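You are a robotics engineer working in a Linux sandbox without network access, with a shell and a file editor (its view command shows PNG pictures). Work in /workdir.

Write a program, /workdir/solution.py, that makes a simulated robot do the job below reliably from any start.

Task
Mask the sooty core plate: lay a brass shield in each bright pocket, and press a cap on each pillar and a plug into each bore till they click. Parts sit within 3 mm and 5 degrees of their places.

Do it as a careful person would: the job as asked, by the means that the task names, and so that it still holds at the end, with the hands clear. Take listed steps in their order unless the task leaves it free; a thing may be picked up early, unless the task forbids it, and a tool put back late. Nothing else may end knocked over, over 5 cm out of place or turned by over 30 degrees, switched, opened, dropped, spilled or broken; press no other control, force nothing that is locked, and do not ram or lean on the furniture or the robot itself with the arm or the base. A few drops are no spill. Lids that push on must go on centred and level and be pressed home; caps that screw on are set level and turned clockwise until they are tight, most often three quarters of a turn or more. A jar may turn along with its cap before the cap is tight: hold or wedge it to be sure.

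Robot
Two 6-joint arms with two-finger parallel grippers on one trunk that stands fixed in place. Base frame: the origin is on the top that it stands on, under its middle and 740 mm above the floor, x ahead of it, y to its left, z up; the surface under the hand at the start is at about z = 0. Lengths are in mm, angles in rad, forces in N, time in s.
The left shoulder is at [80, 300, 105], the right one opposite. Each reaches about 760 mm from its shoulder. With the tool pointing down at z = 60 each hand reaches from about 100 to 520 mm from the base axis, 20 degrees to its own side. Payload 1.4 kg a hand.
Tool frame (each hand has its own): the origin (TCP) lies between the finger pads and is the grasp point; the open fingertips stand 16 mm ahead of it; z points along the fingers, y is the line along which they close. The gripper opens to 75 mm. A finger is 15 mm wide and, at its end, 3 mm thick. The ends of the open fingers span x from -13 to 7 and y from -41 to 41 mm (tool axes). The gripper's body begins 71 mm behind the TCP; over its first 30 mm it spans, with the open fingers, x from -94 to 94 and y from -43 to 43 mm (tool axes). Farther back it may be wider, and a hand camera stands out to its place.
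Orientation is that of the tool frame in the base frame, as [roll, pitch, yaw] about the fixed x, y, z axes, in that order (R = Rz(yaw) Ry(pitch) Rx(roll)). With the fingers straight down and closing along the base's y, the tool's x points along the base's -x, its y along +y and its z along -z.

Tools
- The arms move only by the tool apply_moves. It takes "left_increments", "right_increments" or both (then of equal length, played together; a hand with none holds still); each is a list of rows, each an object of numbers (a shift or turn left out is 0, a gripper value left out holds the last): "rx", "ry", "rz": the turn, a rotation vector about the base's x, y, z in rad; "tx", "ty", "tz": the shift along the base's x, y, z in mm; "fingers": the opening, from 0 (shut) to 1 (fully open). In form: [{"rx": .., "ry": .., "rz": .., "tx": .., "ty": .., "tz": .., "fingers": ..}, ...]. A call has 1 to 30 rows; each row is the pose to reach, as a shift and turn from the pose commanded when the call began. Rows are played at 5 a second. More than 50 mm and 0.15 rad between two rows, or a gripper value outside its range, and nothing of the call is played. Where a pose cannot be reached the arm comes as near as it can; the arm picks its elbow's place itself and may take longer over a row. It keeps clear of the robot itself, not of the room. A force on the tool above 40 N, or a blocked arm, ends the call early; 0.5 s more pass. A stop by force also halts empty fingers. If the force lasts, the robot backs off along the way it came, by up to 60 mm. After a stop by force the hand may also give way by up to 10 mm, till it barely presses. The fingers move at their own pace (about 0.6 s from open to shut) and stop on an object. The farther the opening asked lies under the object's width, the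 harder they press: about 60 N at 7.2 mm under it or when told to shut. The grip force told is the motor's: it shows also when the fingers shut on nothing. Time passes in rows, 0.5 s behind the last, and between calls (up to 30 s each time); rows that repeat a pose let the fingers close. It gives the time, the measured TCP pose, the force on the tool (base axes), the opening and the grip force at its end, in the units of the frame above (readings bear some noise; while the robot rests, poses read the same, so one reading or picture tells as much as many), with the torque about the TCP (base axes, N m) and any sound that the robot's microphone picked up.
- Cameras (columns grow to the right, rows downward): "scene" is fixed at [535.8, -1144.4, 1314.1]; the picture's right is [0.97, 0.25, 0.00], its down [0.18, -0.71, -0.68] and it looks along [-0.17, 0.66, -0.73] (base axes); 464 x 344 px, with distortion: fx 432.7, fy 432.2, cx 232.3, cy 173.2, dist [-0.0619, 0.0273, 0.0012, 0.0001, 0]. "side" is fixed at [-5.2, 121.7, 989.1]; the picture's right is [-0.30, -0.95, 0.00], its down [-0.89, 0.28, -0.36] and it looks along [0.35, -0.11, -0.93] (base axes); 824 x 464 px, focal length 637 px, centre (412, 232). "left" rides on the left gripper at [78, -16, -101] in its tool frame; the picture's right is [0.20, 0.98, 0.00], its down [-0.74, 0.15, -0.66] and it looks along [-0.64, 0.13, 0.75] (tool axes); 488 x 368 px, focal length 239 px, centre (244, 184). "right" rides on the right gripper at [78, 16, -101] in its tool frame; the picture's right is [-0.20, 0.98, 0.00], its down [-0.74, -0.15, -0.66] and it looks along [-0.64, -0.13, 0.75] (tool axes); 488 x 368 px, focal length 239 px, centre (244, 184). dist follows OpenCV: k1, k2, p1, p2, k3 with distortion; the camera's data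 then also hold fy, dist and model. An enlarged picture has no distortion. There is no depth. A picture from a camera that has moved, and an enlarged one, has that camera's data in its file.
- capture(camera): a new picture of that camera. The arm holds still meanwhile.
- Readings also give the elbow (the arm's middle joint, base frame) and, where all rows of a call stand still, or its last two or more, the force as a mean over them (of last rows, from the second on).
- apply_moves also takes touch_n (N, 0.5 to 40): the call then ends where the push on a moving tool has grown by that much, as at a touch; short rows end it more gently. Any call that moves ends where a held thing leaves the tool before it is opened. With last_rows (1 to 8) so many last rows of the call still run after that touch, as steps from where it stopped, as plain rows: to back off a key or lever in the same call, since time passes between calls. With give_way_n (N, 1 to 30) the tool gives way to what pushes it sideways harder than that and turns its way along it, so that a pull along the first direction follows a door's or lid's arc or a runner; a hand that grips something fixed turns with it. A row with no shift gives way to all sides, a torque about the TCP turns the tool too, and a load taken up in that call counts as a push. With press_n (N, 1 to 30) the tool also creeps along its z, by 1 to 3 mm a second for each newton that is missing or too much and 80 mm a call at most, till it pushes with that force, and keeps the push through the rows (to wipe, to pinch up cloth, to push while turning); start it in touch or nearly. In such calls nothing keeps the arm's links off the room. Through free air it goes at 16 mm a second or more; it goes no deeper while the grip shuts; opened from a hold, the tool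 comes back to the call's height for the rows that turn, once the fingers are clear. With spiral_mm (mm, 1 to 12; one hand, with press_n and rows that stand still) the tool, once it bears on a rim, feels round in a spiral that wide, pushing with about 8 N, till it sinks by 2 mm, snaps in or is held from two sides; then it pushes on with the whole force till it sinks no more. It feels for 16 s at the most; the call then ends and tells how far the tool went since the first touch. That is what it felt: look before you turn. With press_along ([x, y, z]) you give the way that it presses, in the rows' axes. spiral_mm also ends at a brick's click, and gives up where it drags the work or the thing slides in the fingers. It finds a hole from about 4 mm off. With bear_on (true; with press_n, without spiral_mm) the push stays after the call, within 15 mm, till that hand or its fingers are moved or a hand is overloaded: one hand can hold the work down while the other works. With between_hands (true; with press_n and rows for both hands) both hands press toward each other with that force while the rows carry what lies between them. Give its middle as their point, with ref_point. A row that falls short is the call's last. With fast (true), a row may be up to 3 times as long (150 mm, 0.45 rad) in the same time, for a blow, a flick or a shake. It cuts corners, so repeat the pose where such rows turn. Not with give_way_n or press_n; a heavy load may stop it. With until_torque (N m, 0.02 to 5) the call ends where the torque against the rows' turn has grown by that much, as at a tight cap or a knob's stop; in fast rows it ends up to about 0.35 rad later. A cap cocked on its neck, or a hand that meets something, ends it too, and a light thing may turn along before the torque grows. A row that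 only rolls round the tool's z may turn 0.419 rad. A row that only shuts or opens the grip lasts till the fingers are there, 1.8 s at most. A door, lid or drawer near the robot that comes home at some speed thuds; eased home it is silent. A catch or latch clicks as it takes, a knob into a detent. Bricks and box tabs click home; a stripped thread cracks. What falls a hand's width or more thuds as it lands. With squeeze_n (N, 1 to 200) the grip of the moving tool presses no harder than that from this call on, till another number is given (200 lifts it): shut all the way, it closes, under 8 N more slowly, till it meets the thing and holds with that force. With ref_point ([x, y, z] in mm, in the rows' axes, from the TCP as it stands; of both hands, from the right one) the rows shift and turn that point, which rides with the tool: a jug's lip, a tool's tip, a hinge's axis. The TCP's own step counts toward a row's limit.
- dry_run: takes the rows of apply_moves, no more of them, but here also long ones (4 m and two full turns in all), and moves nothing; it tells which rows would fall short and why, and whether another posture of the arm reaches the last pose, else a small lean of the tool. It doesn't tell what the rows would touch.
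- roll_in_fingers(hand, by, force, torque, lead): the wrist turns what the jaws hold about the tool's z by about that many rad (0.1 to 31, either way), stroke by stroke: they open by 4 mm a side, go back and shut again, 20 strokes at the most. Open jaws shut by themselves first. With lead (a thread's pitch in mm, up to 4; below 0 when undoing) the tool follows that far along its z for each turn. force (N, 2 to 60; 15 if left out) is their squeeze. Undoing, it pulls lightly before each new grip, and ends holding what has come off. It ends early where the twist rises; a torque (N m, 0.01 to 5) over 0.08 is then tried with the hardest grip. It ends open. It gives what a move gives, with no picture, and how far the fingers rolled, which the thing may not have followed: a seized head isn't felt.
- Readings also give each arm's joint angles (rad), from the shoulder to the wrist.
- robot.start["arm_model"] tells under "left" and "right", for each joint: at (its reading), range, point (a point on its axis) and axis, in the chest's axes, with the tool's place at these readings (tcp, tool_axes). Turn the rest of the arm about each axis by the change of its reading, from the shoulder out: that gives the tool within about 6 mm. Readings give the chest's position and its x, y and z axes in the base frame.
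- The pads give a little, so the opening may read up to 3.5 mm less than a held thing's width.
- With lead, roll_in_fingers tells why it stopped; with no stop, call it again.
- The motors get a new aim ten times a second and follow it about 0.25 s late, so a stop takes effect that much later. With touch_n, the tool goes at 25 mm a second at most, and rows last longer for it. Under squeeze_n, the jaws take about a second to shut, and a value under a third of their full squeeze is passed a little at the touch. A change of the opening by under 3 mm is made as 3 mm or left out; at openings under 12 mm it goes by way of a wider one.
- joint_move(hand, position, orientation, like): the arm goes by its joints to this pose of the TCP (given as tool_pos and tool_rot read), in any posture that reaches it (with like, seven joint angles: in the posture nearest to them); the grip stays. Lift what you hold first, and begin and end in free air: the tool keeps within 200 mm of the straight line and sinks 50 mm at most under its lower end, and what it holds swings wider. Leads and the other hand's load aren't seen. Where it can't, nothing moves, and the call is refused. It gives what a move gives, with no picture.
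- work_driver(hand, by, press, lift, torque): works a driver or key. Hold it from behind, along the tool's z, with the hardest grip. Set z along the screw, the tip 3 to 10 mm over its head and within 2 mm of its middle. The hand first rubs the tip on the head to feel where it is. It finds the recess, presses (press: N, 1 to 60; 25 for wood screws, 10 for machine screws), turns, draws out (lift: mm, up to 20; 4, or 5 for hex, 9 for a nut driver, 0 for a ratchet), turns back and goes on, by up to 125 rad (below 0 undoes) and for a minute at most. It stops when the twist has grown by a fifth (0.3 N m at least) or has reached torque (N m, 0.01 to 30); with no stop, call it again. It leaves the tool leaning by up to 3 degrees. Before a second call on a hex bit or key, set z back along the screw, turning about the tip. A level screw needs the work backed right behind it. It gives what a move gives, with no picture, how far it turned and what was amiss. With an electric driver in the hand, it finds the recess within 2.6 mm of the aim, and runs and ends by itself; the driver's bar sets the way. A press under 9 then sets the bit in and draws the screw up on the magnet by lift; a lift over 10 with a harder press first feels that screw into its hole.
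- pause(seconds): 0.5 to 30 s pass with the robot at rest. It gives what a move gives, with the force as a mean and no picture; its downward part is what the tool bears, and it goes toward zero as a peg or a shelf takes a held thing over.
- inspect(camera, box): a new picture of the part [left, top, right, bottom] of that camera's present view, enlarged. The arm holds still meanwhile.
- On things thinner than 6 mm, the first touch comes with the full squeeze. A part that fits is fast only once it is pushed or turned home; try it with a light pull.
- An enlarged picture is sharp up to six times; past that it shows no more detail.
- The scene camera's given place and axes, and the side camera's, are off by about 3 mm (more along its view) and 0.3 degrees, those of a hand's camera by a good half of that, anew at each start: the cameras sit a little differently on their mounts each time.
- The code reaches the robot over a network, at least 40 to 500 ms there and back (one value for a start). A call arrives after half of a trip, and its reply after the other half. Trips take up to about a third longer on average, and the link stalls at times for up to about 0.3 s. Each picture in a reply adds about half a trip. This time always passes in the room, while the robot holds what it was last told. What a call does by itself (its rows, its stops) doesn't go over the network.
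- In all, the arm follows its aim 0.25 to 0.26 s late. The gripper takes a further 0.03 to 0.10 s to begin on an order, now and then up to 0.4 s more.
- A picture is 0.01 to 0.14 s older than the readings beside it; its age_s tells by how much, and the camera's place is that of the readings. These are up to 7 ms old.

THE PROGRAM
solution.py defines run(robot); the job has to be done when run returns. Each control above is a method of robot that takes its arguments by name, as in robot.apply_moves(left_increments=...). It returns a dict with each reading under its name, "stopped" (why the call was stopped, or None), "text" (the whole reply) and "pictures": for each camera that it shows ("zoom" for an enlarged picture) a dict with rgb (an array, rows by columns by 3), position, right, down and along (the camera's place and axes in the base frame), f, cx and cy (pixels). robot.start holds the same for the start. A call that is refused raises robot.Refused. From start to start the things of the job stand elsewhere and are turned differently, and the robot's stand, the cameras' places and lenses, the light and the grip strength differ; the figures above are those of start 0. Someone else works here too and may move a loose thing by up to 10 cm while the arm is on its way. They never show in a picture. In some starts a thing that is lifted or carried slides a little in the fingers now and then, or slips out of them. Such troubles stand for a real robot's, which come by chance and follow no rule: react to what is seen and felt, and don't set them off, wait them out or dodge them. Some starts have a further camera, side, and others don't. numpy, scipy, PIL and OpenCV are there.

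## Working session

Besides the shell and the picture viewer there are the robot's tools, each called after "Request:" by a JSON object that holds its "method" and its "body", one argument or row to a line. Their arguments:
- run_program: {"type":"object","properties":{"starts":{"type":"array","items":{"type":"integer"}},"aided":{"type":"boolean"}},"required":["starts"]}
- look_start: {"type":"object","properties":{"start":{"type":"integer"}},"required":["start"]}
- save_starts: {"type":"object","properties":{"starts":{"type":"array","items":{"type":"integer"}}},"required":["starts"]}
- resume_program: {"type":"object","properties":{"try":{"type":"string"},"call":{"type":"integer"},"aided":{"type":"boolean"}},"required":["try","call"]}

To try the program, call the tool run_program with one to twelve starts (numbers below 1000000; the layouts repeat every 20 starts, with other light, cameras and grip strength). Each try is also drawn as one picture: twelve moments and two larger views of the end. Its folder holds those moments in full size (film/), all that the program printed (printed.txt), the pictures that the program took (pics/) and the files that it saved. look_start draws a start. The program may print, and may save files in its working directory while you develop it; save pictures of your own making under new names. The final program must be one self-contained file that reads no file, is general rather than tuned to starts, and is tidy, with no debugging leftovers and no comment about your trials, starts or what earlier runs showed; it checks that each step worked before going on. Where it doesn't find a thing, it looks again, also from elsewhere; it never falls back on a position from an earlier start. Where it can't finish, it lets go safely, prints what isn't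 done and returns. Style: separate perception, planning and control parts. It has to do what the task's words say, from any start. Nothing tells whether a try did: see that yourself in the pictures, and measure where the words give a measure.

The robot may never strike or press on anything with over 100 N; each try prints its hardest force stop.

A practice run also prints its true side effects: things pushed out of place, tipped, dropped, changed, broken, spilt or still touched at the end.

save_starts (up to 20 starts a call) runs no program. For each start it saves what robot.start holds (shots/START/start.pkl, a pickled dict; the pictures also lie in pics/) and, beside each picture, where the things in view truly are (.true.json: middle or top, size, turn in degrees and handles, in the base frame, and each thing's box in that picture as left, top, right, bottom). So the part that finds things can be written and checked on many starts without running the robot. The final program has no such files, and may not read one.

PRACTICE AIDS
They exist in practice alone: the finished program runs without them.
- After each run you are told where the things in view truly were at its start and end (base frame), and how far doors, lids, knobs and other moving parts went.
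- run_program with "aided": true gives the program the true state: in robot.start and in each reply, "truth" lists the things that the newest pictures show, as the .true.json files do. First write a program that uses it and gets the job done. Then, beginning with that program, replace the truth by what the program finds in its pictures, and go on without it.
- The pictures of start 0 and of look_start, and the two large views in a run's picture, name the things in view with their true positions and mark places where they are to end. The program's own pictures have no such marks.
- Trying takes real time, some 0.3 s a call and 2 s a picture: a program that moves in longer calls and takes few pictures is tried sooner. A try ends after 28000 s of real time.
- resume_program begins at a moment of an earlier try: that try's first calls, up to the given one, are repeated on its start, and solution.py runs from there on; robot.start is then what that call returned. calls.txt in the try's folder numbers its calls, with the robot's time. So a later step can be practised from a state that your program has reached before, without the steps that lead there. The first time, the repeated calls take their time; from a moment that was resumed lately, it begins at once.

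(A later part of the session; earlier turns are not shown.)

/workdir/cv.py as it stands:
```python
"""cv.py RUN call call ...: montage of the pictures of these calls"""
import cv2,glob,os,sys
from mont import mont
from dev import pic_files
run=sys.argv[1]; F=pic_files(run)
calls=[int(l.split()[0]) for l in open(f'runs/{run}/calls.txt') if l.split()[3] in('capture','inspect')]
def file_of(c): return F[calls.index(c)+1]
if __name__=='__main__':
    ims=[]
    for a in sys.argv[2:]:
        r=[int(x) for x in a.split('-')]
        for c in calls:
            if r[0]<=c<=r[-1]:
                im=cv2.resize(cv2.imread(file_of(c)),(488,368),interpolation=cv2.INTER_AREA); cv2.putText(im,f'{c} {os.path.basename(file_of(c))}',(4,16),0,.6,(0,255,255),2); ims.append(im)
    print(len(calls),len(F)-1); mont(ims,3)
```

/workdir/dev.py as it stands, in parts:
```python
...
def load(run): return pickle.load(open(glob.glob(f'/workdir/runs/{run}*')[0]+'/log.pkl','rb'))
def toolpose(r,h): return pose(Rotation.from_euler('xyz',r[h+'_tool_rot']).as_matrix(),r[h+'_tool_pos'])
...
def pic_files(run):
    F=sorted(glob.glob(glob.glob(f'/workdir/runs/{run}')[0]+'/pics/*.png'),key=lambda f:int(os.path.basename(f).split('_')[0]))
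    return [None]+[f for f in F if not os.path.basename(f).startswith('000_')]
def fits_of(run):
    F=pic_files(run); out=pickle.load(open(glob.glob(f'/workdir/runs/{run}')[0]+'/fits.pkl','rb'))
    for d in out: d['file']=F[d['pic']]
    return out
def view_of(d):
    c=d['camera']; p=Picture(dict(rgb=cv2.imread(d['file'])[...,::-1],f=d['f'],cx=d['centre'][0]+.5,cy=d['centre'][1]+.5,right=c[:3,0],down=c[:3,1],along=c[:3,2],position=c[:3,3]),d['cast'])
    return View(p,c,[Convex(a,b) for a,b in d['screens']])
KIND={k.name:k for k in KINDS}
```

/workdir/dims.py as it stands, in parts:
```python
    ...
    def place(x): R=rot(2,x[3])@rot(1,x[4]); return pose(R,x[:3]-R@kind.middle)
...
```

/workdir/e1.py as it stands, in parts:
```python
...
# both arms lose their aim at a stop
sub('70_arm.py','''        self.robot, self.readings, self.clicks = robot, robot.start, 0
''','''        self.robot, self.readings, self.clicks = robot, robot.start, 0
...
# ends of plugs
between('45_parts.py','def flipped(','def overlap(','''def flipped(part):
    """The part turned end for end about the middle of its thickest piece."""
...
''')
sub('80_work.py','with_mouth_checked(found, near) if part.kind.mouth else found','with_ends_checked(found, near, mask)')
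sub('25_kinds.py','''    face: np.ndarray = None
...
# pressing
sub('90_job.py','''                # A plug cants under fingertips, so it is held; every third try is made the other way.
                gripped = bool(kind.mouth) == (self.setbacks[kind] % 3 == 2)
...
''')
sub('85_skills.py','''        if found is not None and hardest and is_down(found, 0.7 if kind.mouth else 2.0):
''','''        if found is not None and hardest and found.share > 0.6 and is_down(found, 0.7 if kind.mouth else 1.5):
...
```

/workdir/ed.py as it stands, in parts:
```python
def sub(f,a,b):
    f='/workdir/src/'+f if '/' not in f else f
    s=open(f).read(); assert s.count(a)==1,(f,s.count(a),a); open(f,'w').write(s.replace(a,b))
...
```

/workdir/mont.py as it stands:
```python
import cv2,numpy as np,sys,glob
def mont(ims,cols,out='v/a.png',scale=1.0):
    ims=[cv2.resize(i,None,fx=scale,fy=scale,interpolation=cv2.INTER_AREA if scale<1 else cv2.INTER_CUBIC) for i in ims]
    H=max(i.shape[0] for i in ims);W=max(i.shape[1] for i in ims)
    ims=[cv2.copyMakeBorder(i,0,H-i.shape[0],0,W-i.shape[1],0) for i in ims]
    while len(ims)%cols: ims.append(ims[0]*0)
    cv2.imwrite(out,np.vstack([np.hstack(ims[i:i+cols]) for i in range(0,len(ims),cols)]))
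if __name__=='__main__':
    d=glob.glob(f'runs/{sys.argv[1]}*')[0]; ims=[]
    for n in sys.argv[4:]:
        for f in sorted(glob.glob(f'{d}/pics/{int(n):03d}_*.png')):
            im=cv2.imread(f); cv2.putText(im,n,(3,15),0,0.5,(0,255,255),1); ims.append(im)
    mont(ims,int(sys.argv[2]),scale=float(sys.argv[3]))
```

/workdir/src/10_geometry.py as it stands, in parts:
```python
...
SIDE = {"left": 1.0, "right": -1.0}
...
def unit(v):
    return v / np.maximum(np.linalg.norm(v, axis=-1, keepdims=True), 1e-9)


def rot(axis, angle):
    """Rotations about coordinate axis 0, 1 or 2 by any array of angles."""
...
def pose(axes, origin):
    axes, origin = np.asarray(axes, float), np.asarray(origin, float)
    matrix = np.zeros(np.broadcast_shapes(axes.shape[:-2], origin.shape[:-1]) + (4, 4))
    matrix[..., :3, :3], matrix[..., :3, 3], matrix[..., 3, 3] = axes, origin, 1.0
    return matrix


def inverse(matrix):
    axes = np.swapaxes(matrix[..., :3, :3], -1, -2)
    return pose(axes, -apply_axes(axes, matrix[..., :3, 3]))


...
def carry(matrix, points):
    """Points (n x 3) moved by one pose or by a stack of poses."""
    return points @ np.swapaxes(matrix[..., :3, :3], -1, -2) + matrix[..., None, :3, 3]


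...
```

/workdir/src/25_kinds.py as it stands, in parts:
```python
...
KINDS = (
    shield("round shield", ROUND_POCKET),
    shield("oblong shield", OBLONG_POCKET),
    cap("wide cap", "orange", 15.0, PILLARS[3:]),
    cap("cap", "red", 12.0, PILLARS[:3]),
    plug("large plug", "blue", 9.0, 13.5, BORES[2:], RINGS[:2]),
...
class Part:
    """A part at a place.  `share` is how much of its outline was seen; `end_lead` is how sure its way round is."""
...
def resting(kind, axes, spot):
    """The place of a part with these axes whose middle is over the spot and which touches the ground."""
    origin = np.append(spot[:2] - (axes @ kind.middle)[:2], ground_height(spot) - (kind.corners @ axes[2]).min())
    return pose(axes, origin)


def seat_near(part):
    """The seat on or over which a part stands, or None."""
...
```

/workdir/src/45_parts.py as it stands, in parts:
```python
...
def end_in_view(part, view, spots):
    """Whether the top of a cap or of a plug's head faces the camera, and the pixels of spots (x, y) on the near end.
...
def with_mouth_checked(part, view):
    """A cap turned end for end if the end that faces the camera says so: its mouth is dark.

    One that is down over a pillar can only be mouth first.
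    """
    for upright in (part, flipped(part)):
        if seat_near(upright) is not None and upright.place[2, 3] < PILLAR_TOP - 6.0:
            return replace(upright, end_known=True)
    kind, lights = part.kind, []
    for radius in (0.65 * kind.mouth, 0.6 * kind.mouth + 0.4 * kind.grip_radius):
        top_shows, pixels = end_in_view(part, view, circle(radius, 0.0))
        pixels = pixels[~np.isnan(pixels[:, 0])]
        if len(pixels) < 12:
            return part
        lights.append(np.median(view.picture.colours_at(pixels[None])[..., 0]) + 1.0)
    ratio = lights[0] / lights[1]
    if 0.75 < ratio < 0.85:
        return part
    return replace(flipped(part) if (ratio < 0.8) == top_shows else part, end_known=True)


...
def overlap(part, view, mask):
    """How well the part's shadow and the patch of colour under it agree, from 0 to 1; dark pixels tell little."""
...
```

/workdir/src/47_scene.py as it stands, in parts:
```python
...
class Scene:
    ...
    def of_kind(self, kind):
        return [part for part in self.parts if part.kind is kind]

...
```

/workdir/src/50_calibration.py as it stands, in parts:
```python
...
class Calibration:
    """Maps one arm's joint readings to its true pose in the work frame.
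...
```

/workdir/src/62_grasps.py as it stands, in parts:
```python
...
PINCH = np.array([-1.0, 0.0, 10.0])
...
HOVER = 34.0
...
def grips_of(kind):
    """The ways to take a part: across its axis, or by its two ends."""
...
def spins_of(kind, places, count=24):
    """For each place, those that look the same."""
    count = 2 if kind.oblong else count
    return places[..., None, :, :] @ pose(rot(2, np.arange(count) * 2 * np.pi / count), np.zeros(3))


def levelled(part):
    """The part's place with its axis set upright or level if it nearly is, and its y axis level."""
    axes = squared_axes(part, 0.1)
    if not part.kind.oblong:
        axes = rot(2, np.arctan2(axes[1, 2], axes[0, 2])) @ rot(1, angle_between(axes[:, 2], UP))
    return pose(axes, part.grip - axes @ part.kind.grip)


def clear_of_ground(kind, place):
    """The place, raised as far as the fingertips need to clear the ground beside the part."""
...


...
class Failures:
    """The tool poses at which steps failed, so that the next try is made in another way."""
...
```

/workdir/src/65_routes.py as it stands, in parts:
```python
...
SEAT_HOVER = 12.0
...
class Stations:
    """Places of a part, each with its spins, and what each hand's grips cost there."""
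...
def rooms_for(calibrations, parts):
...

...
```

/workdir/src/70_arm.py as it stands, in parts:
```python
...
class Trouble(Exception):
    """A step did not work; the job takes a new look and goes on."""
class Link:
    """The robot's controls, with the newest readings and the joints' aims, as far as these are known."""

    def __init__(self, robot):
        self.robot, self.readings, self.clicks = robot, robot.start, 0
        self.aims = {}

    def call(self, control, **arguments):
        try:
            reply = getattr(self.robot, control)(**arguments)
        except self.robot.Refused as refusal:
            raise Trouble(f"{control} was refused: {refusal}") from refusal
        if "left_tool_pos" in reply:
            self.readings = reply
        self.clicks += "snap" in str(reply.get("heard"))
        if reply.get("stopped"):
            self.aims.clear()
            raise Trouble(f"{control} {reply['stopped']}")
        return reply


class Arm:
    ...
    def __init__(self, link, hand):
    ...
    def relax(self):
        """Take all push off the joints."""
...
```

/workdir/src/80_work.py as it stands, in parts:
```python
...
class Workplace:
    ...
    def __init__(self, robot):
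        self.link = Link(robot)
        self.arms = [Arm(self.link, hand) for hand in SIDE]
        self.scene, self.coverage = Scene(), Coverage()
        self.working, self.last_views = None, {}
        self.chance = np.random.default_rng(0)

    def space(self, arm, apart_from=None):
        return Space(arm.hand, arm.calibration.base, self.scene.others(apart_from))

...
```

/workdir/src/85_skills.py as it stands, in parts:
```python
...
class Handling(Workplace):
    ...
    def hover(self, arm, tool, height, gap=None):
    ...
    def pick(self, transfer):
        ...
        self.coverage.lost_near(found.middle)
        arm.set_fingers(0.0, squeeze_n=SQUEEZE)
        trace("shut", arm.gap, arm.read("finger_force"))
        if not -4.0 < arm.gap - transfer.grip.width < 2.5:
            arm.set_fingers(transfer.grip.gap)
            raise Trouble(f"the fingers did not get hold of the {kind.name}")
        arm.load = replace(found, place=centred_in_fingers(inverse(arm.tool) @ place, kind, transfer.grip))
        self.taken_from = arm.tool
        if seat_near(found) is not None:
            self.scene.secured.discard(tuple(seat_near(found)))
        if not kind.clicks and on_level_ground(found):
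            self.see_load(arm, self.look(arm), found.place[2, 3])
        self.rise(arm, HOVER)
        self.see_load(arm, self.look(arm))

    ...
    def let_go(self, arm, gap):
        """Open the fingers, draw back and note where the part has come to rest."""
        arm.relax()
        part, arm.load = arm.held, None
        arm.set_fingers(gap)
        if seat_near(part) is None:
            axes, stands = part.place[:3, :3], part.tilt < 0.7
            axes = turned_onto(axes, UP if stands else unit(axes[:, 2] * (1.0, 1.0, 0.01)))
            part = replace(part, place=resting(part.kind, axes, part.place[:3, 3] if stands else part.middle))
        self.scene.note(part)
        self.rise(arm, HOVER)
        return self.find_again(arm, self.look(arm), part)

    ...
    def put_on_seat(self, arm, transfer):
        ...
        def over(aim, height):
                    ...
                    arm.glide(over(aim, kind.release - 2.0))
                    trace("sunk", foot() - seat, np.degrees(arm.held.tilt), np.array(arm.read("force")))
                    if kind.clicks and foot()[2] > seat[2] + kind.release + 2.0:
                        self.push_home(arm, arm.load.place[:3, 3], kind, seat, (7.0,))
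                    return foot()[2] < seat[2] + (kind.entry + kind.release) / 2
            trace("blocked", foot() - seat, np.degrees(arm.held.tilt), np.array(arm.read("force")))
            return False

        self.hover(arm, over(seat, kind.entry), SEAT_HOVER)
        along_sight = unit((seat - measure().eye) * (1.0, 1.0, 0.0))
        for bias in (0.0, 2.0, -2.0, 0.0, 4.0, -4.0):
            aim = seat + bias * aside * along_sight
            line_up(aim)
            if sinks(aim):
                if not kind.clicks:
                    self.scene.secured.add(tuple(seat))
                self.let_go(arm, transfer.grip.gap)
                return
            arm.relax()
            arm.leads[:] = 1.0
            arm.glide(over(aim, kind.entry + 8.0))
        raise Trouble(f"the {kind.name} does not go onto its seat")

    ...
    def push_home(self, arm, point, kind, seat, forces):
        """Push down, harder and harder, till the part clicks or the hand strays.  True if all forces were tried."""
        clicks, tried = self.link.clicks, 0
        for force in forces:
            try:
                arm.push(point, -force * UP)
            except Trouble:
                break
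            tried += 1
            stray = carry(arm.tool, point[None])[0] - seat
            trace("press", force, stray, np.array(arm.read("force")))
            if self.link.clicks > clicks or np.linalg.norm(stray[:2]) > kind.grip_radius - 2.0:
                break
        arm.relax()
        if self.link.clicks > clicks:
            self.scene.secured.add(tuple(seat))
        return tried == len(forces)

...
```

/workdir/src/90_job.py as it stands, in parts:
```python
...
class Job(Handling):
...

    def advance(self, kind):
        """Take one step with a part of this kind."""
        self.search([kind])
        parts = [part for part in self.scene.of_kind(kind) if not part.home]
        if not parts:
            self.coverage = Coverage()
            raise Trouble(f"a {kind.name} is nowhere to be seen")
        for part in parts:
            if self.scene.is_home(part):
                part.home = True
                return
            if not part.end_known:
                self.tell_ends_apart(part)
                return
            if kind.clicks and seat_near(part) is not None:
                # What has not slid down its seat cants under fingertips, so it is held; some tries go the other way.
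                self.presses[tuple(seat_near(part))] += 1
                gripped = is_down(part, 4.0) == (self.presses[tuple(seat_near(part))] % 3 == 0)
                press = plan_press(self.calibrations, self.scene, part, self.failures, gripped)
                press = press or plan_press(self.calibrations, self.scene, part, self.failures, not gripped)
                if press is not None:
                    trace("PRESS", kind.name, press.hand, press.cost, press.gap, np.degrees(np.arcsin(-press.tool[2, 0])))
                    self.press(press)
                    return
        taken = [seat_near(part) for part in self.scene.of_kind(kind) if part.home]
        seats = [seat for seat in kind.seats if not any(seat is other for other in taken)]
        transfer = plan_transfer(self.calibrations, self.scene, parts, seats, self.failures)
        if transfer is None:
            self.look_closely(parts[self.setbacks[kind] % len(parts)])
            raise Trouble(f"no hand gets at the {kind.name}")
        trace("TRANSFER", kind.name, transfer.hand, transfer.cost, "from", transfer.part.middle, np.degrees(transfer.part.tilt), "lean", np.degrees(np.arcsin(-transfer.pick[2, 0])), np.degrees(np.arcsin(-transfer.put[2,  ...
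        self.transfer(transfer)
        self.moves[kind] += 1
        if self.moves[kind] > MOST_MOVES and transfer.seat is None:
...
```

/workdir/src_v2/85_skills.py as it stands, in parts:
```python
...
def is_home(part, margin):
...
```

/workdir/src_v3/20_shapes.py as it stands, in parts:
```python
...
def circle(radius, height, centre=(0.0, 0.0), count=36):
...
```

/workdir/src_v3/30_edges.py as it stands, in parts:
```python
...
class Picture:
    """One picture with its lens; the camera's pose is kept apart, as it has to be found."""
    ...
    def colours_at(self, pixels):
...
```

View /workdir/v/a.png

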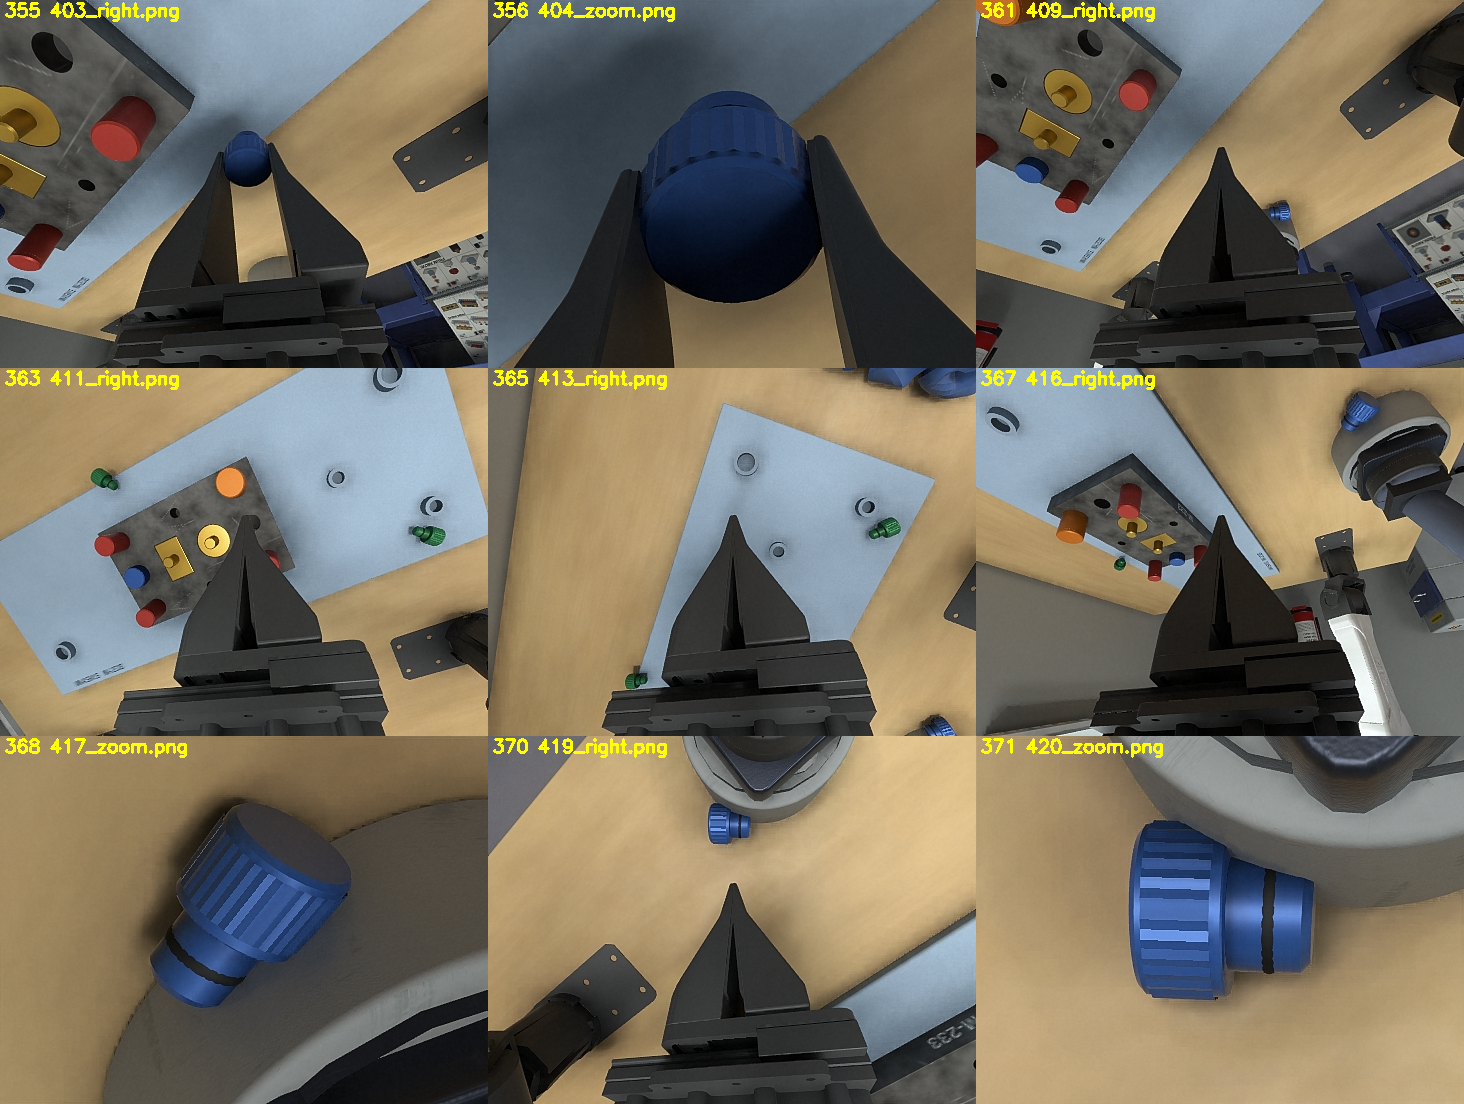

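```bash
cd /workdir && python - <<'EOF'
import cv2,glob,os,sys,numpy as np
from dev import pic_files
run='019_start57'; F=pic_files(run)
calls=[int(l.split()[0]) for l in open(f'runs/{run}/calls.txt') if l.split()[3] in('capture','inspect')]
Z=[(c,f) for c,f in zip(calls,F[1:]) if 'zoom' in f]
Z=[z for z in Z if 150<z[0]<830]
print(len(Z))
ims=[]
for c,f in Z[::2][:88]:
    im=cv2.resize(cv2.imread(f),(146,110),interpolation=cv2.INTER_AREA); cv2.putText(im,str(c),(2,12),0,.45,(0,255,255),1); ims.append(im)
while len(ims)%11: ims.append(ims[0]*0)
cv2.imwrite('v/a.png',np.vstack([np.hstack(ims[i:i+11]) for i in range(0,len(ims),11)]))
EOF
```

```text
108
```

View /workdir/v/a.png

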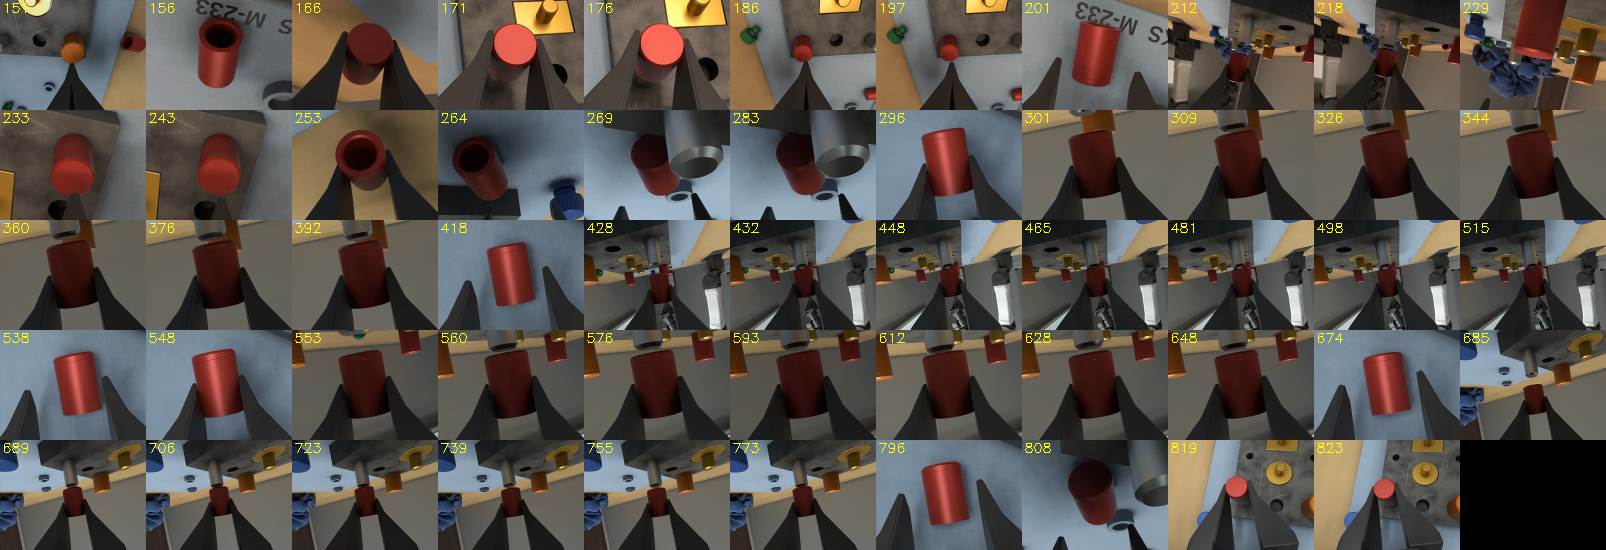

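```bash
cd /workdir && python cv.py 019_start57 263-290 796-812
```

```text
356 356
```

View /workdir/v/a.png

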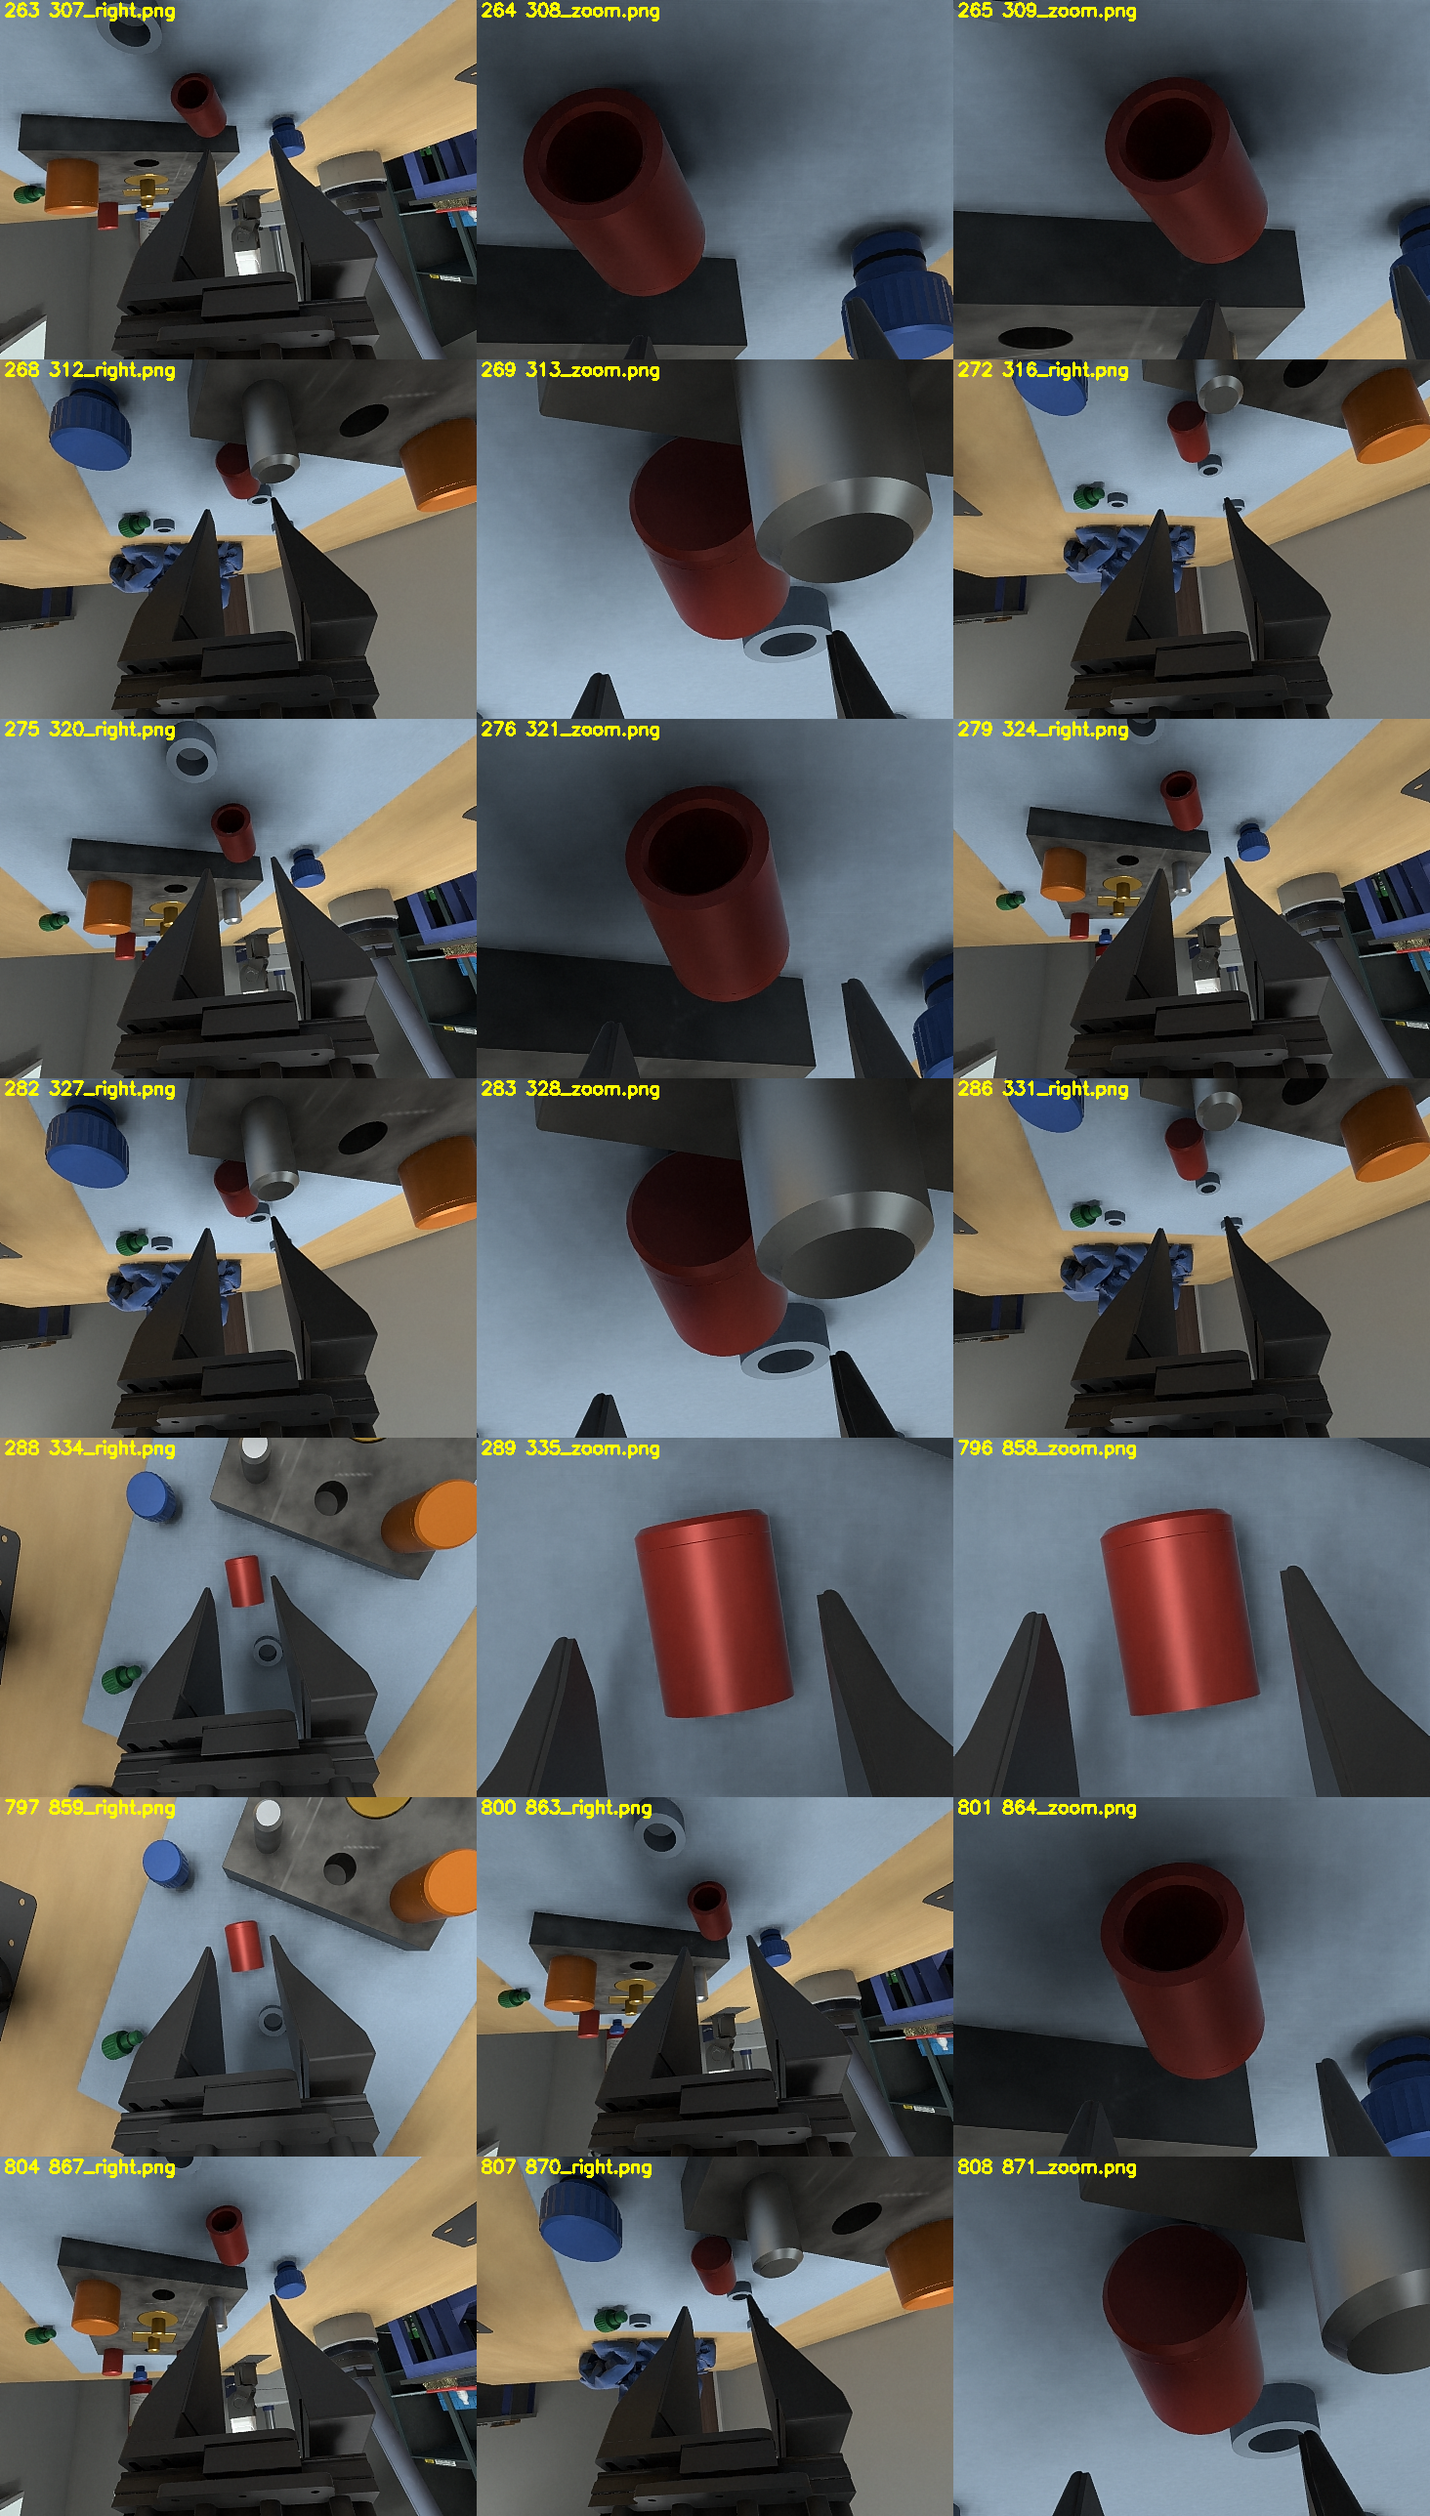

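```bash
cd /workdir && cat > /tmp/r.py <<'EOF'
from dev import *
rows=[]
for run in sorted(glob.glob('runs/01[3-6]_*')+glob.glob('runs/020_*')):
    run=run[5:]
    try: D=fits_of(run)
    except Exception as e: continue
    for d in D:
        if 'cap' not in d['kind'] or d['who']=='see_load' or d['share']<0.3: continue
        part=Part(KIND[d['kind']],d['found'],d['share'])
        if seat_near(part) is not None: continue
        v=view_of(d); kind=part.kind; L=[]; n=[]
        for radius in (0.65*kind.mouth,0.6*kind.mouth+0.4*kind.grip_radius):
            top,px=end_in_view(part,v,circle(radius,0.0)); px=px[~np.isnan(px[:,0])]; n.append(len(px))
            if len(px)>=12: L.append(np.median(v.picture.colours_at(px[None])[...,0])+1)
        if len(L)==2: rows.append((L[0]/L[1],top,L[0],L[1],min(n),abs(unit(v.eye-part.middle)@part.place[:3,2]),run,d['pic']))
for top in (True,False):
    R=sorted(r for r in rows if r[1]==top); print('top expected' if top else 'mouth expected',len(R), np.percentile([r[0] for r in R],[0,5,25,50,75,95,100]))
    for r in (R[:8] if top else R[-8:]): print('  %.2f'%r[0],*[round(float(x),2) for x in r[2:6]],*r[6:])
EOF
PYTHONPATH=. python /tmp/r.py
```

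```text
Traceback (most recent call last):
  File "/tmp/r.py", line 1, in <module>
    from dev import *
  File "/workdir/dev.py", line 2, in <module>
    for _f in sorted(glob.glob('/workdir/src/[0-9]*.py')): exec(compile(open(_f).read(),_f,'exec'))
                                                           ~~~~^^^^^^^^^^^^^^^^^^^^^^^^^^^^^^^^^^^^
  File "/workdir/src/00_head.py", line 7, in <module>
    import cv2
ModuleNotFoundError: No module named 'cv2'
```

```bash
cd /workdir && cp /tmp/r.py t_ratio.py && python t_ratio.py
```

```text
top expected 157 [0.553 0.964 0.985 0.995 1.006 1.025 1.107]
  0.55 23.91 43.21 36.0 0.74 014_start18 82
  0.60 28.31 46.88 36.0 0.71 015_start2 82
  0.71 15.91 22.56 22.0 0.7 016_start28 93
  0.93 24.23 25.94 27.0 0.86 015_start16 77
  0.94 68.88 73.35 36.0 0.85 015_start16 79
  0.95 70.98 74.46 36.0 0.71 016_start25 66
  0.96 57.48 60.0 29.0 0.87 015_start9 76
  0.96 41.79 43.43 36.0 0.72 016_start26 84
mouth expected 102 [0.196 0.267 0.372 0.54  0.668 0.721 1.129]
  0.70 56.52 80.64 36.0 0.42 015_start14 122
  0.72 49.3 68.74 36.0 0.48 013_start3 169
  0.72 48.99 67.96 36.0 0.43 015_start0 129
  0.91 42.41 46.53 36.0 0.78 013_start6 78
  1.02 48.86 48.05 36.0 0.87 016_start31 82
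  1.02 212.63 208.56 36.0 0.98 016_start23 161
  1.13 143.91 127.72 36.0 0.44 016_start32 119
  1.13 132.21 117.06 36.0 0.41 015_start12 119
```

```bash
cd /workdir && cat >> t_ratio.py <<'EOF'
pickle.dump(rows,open('/tmp/rows.pkl','wb'))
R=sorted(r for r in rows if r[1])[:4]+sorted(r for r in rows if not r[1])[-11:]
ims=[]
for r in R:
    d=[d for d in fits_of(r[6]) if d['pic']==r[7]][0]; v=view_of(d); part=Part(KIND[d['kind']],d['found']); kind=part.kind
    im=np.clip(v.picture.rgb[...,::-1]*1.6,0,255).astype(np.uint8).copy()
    for radius in (0.65*kind.mouth,0.6*kind.mouth+0.4*kind.grip_radius):
        for p in end_in_view(part,v,circle(radius,0.0))[1]:
            if not np.isnan(p[0]): cv2.circle(im,tuple(int(x) for x in p),2,(0,255,0),-1)
    im=cv2.resize(im,(300,226),interpolation=cv2.INTER_AREA); cv2.putText(im,f'{r[0]:.2f} {"top" if r[1] else "mouth"} {r[6]} {r[7]}',(2,14),0,.45,(0,255,255),1); ims.append(im)
mont(ims,5)
EOF
python t_ratio.py >/dev/null
```

```text
(no output)
```

View /workdir/v/a.png

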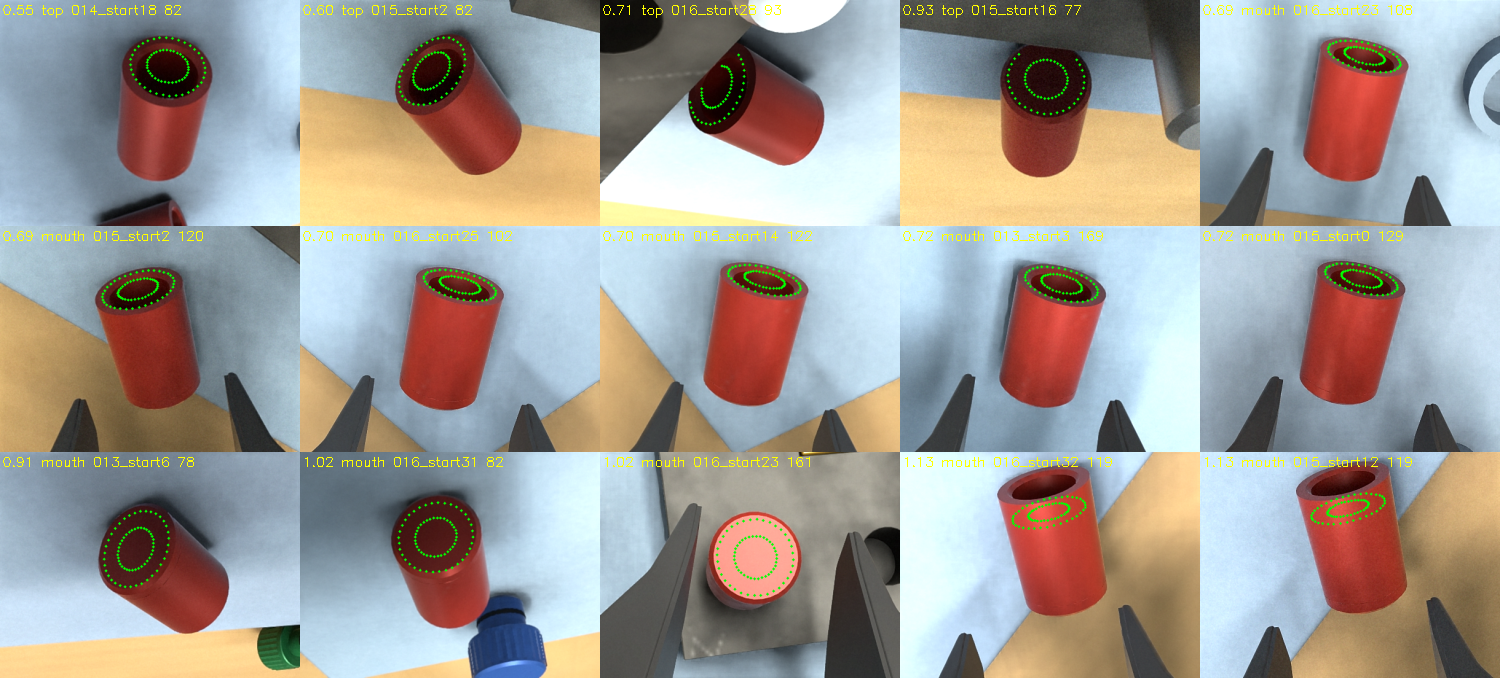

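```bash
cd /workdir && grep -n " p11[7-9] \| p12[0-3] " runs/016_start32/trace.txt | grep -v "travel\|look" | sed 's/  */ /g' | cut -c1-170; python - <<'EOF'
from dev import *
for run,pic in (('016_start32',119),('015_start12',119)):
    d=[d for d in fits_of(run) if d['pic']==pic][0]; v=view_of(d); part=Part(KIND[d['kind']],d['found'],d['share'])
    print(run,d['who'],d['share'],overlap(part,v,v.masks['red']),d['guess'][:3,3],d['found'][:3,3])
EOF
```

```text
233:[247 p117 t298] again cap [-0.19 -0.17 -1.32] 0.19
234:[247 p117 t298] fit 0.86 0.96
235:[247 p117 t298] settled [47.93 79.98 37.73] 0.19 0.86
236:[247 p117 t298] pressed [-0.07 -0.02 0.63]
237:[247 p117 t298] TRANSFER cap right 6.42 from [ 122.57 -143.47 20.7 ] 88.21 lean 0.00 -0.00 to None [ 45. -160.38 34.5 ] 
241:[251 p119 t308] again cap [2.44 1.9 2.65] 88.37
242:[251 p119 t308] fit 0.38 0.73
243:[252 p120 t308] identify cap [ 119.27 -135.98 23.67] 89.07 True
244:[252 p120 t308] fit 0.86 0.94
245:[252 p120 t308] TROUBLE the cap is not where it was
247:[255 p121 t311] TRANSFER cap right 7.17 from [ 119.19 -135.88 23.95] 90.00 lean 0.00 -0.00 to None [ 45. -160.38 34.5 ] 
250:[258 p123 t314] again cap [ 0.12 -0.24 -0.38] 88.66
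251:[258 p123 t314] fit 0.88 0.95
252:[258 p123 t314] settled [ 107.21 -124.42 23.97] 90.00 0.88
253:[261 p123 t318] at grasp True [ 1.17 0.21 -0.32 0. -0.01 0. ]
254:[262 p123 t319] shut 23.00 27.60
016_start32 find_again 0.37580981309052575 0.7332536930742112 [ 110.62  -131.923   20.182] [ 113.048 -130.031   22.877]
015_start12 find_again 0.35259683874633435 0.72852421324903 [ 111.346 -132.687   19.754] [ 113.065 -129.987   22.606]
```

```bash
cd /workdir && cat > e.py <<'EOF'
from ed import *
sub('45_parts.py','''    One that is down over a pillar can only be mouth first.
    """''','''    One that is down over a pillar can only be mouth first.  It takes a clear view to overrule what is known.
    """''')
sub('45_parts.py','''    kind, lights = part.kind, []
''','''    kind, lights = part.kind, []
    least_spots, least_share, dark, plain = (32, 0.5, 0.66, 0.9) if part.end_known else (20, 0.0, 0.75, 0.85)
''')
sub('45_parts.py','''        if len(pixels) < 12:
            return part
        lights''','''        if len(pixels) < least_spots or part.share < least_share:
            return part
        lights''')
sub('45_parts.py','if 0.75 < ratio < 0.85:','if dark < ratio < plain:')
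sub('70_arm.py','''    def __init__(self, robot):
        self.robot, self.readings, self.clicks = robot, robot.start, 0
        self.aims = {}
''','''    def __init__(self, robot, on_click):
        self.robot, self.on_click = robot, on_click
        self.readings, self.aims = robot.start, {}
''')
sub('70_arm.py','''        self.clicks += "snap" in str(reply.get("heard"))
''','''        if "snap" in str(reply.get("heard")):
            self.on_click()
''')
sub('80_work.py','self.link = Link(robot)','self.link = Link(robot, self.note_click)')
sub('80_work.py','''    def space(self, arm, apart_from=None):''','''    def note_click(self):
        """A click means that the part under the working hand is fast on its seat."""
        if self.working in self.last_views:
            fingers = carry(self.working.tool, PINCH[None])[0]
            self.scene.secured.update(tuple(seat) for kind in KINDS for seat in kind.seats
                                      if kind.clicks and np.linalg.norm((seat - fingers)[:2]) < 22.0)

    def space(self, arm, apart_from=None):''')
sub('85_skills.py','''        clicks, tried = self.link.clicks, 0
''','''        tried = 0
''')
sub('85_skills.py','if self.link.clicks > clicks or np.linalg','if tuple(seat) in self.scene.secured or np.linalg')
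sub('85_skills.py','''        arm.relax()
        if self.link.clicks > clicks:
            self.scene.secured.add(tuple(seat))
''','''        arm.relax()
''')
sub('85_skills.py','''        if seat_near(found) is not None:
            self.scene.secured.discard(tuple(seat_near(found)))
''','')
sub('85_skills.py','''        self.hover(arm, over(seat, kind.entry), SEAT_HOVER)
''','''        self.scene.secured.discard(tuple(seat))
        self.hover(arm, over(seat, kind.entry), SEAT_HOVER)
''')
sub('85_skills.py','''        raise Trouble(f"the {kind.name} does not go onto its seat")''','''        arm.load = replace(arm.load, end_known=not kind.mouth, end_lead=0.0)
        raise Trouble(f"the {kind.name} does not go onto its seat")''')
sub('90_job.py','''    def advance(self, kind):''','''    def presses_on(self, part):
        seat = seat_near(part)
        return 0 if seat is None else self.presses[tuple(seat)]

    def advance(self, kind):''')
sub('90_job.py','''        """Take one step with a part of this kind."""''','''        """Take one step with a part of this kind.  One that resists being pressed home waits till the last."""''')
sub('90_job.py','''        for part in parts:
            if self.scene.is_home(part):''','''        parts = [part for part in parts if self.presses_on(part) < 3 or self.scene.is_home(part)] or parts
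        for part in parts:
            if self.scene.is_home(part):''')
sub('90_job.py','(self.presses[tuple(seat_near(part))] % 3 == 0)','(self.presses_on(part) % 3 == 0)')
sub('90_job.py','for part in self.scene.of_kind(kind) if part.home]\n        seats','for part in self.scene.of_kind(kind) if part not in parts]\n        seats')
EOF
python e.py && sed -n '/def push_home/,$p' src/85_skills.py | grep -v trace
```

```text
    def push_home(self, arm, point, kind, seat, forces):
        """Push down, harder and harder, till the part clicks or the hand strays.  True if all forces were tried."""
        tried = 0
        for force in forces:
            try:
                arm.push(point, -force * UP)
            except Trouble:
                break
            tried += 1
            stray = carry(arm.tool, point[None])[0] - seat
            if tuple(seat) in self.scene.secured or np.linalg.norm(stray[:2]) > kind.grip_radius - 2.0:
                break
        arm.relax()
        return tried == len(forces)

    def press(self, press):
        """Press home a part that stands on its seat, held by its head or under the shut fingertips."""
        arm, kind, axes = self.arm_of(press.hand), press.part.kind, press.tool[:3, :3]
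        self.attempt = (arm.hand, press.tool)
        self.hover(arm, pose(axes, press.part.top - axes @ press.point), 28.0 if press.gap else 20.0, press.gap)
        part = self.find_again(arm, self.look(arm, press.part.top, 70.0), press.part)
        if part is None or seat_near(part) is None:
            raise Trouble(f"the {kind.name} is not on its seat")
        seat, tool = seat_near(part), pose(axes, part.top - axes @ press.point)
        above = 12.0 if press.gap else 4.0
        arm.glide(shifted(tool, (above + 1.0) * UP))
        arm.home_in(shifted(tool, above * UP), press.point, (1.0, 1.0, 2.0))
        if press.gap:
            arm.glide(shifted(tool, 0.5 * UP))
            arm.home_in(tool, press.point, 1.0)
            arm.set_fingers(0.0, squeeze_n=FIRM_SQUEEZE)
        else:
            arm.glide(shifted(tool, -2.0 * UP))
        hardest = self.push_home(arm, press.point, kind, seat, PRESS_FORCES)
        if press.gap:
            arm.set_fingers(press.gap)
        self.rise(arm, 30.0)
        found = self.find_again(arm, self.look(arm, part.top, 70.0), part)
        if found is not None and hardest and found.share > 0.6 and is_down(found, 0.7 if kind.mouth else 1.5):
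            self.scene.secured.add(tuple(seat))
        if found is None or not self.scene.is_home(found):
            raise Trouble(f"the {kind.name} has not gone home")
```

```bash
cd /workdir && cat > t_reach.py <<'EOF'
from dev import *
import sys
st=pickle.load(open(sorted(glob.glob('shots/*/start.pkl'))[0],'rb'))
plate=np.array([float(sys.argv[1]),float(sys.argv[2]),0]); kind=KIND[sys.argv[3]]
cals=[]
for h in SIDE:
    seat=inverse(toolpose(st,h))@Picture(st['pictures'][h]).told_pose
    cals.append(Calibration(h,seat,pose(np.eye(3),-plate)))
rooms=rooms_for(cals,[]); grips=grips_of(kind); F=Failures(); rng=np.random.default_rng(0)
xs=np.arange(640,-61,-35); ys=np.arange(455,-456,-35)
print('     '+' '.join(f'{abs(y)//10:2d}' for y in ys))
for x in xs:
    row=[]
    for y in ys:
        spot=np.array([x,y,0.])-plate; n=0
        for hd in np.arange(4)*np.pi/4+0.1:
            part=Part(kind,resting(kind,rot(2,hd)@rot(1,np.pi/2),spot))
            s=Stations(spins_of(kind,clear_of_ground(kind,levelled(part))[None]),grips,rooms,F,HOVER)
            n+=any(np.isfinite(s.take[h]).any() for h in SIDE)
        row.append(' '+('.' if n==4 else '#' if n==0 else str(n)))
    print(f'{x:4d}',' '.join(row))
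EOF
time python t_reach.py 372 -20 "large plug"
```

```text
     45 42 38 35 31 28 24 21 17 14 10  7  3  0  3  7 10 14 17 21 24 28 31 35 38 42 45
 640  #  #  #  #  .  .  .  .  .  .  .  .  2  1  3  .  .  .  .  .  .  .  .  3  #  #  #
 605  #  #  #  #  .  .  .  .  .  .  .  .  .  3  .  .  .  .  .  .  .  .  .  .  1  #  #
 570  #  #  #  #  .  .  .  .  .  .  .  .  .  .  .  .  .  .  .  .  .  .  .  .  3  #  #
 535  #  #  #  #  .  .  .  .  .  .  .  .  .  .  .  .  .  .  .  .  .  .  .  .  3  #  #
 500  #  #  #  1  .  .  .  .  .  .  .  .  .  .  .  .  .  .  .  .  .  .  .  3  3  #  #
 465  #  #  #  1  1  .  .  .  .  .  .  3  3  3  3  3  3  .  .  .  .  .  3  .  3  #  #
 430  #  #  #  1  1  .  .  .  .  .  .  .  .  .  .  .  .  2  .  .  .  .  .  .  3  #  #
 395  #  #  #  1  1  .  .  .  .  .  .  .  .  .  .  .  3  1  .  .  .  .  .  .  3  #  #
 360  #  #  #  1  2  .  .  .  .  .  .  .  .  .  .  .  .  1  .  .  .  .  .  .  3  #  #
 325  #  #  #  1  2  .  .  .  .  .  .  .  .  .  .  .  .  1  .  .  .  .  .  .  3  #  #
 290  #  #  #  1  2  .  .  .  .  .  .  2  1  1  1  1  1  .  .  .  .  .  .  .  3  #  #
 255  #  #  #  1  3  .  .  .  .  .  .  .  .  .  .  .  .  .  .  .  .  .  .  .  3  #  #
 220  #  #  #  1  .  .  .  .  .  .  .  .  .  .  .  .  .  .  .  .  .  .  .  .  3  #  #
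 185  #  #  #  1  .  .  .  .  .  .  .  .  .  .  .  .  .  .  .  .  .  .  .  .  3  #  #
 150  2  1  1  #  #  .  .  .  .  .  .  .  .  .  .  .  .  .  .  .  .  .  2  2  2  1  1
 115  .  .  3  #  #  #  2  .  .  .  .  .  .  .  .  .  .  .  .  .  2  #  #  #  2  .  .
  80  .  .  3  #  #  #  #  2  .  .  .  .  .  3  .  .  .  .  .  .  #  #  #  #  1  .  .
  45  .  .  3  #  #  #  #  1  .  .  .  .  #  #  #  3  .  .  .  3  #  #  #  #  1  .  .
  10  .  .  .  1  #  #  #  1  3  3  2  #  #  #  #  #  .  2  3  #  #  #  #  #  .  .  .
 -25  .  .  .  .  #  #  #  #  2  2  2  #  #  #  #  #  1  2  2  #  #  #  #  3  .  .  .
 -60  .  .  .  .  3  2  #  #  #  #  #  #  #  #  #  #  #  #  #  #  #  2  2  .  .  .  .
real	0m37.048s
user	0m35.960s
sys	0m1.240s
```

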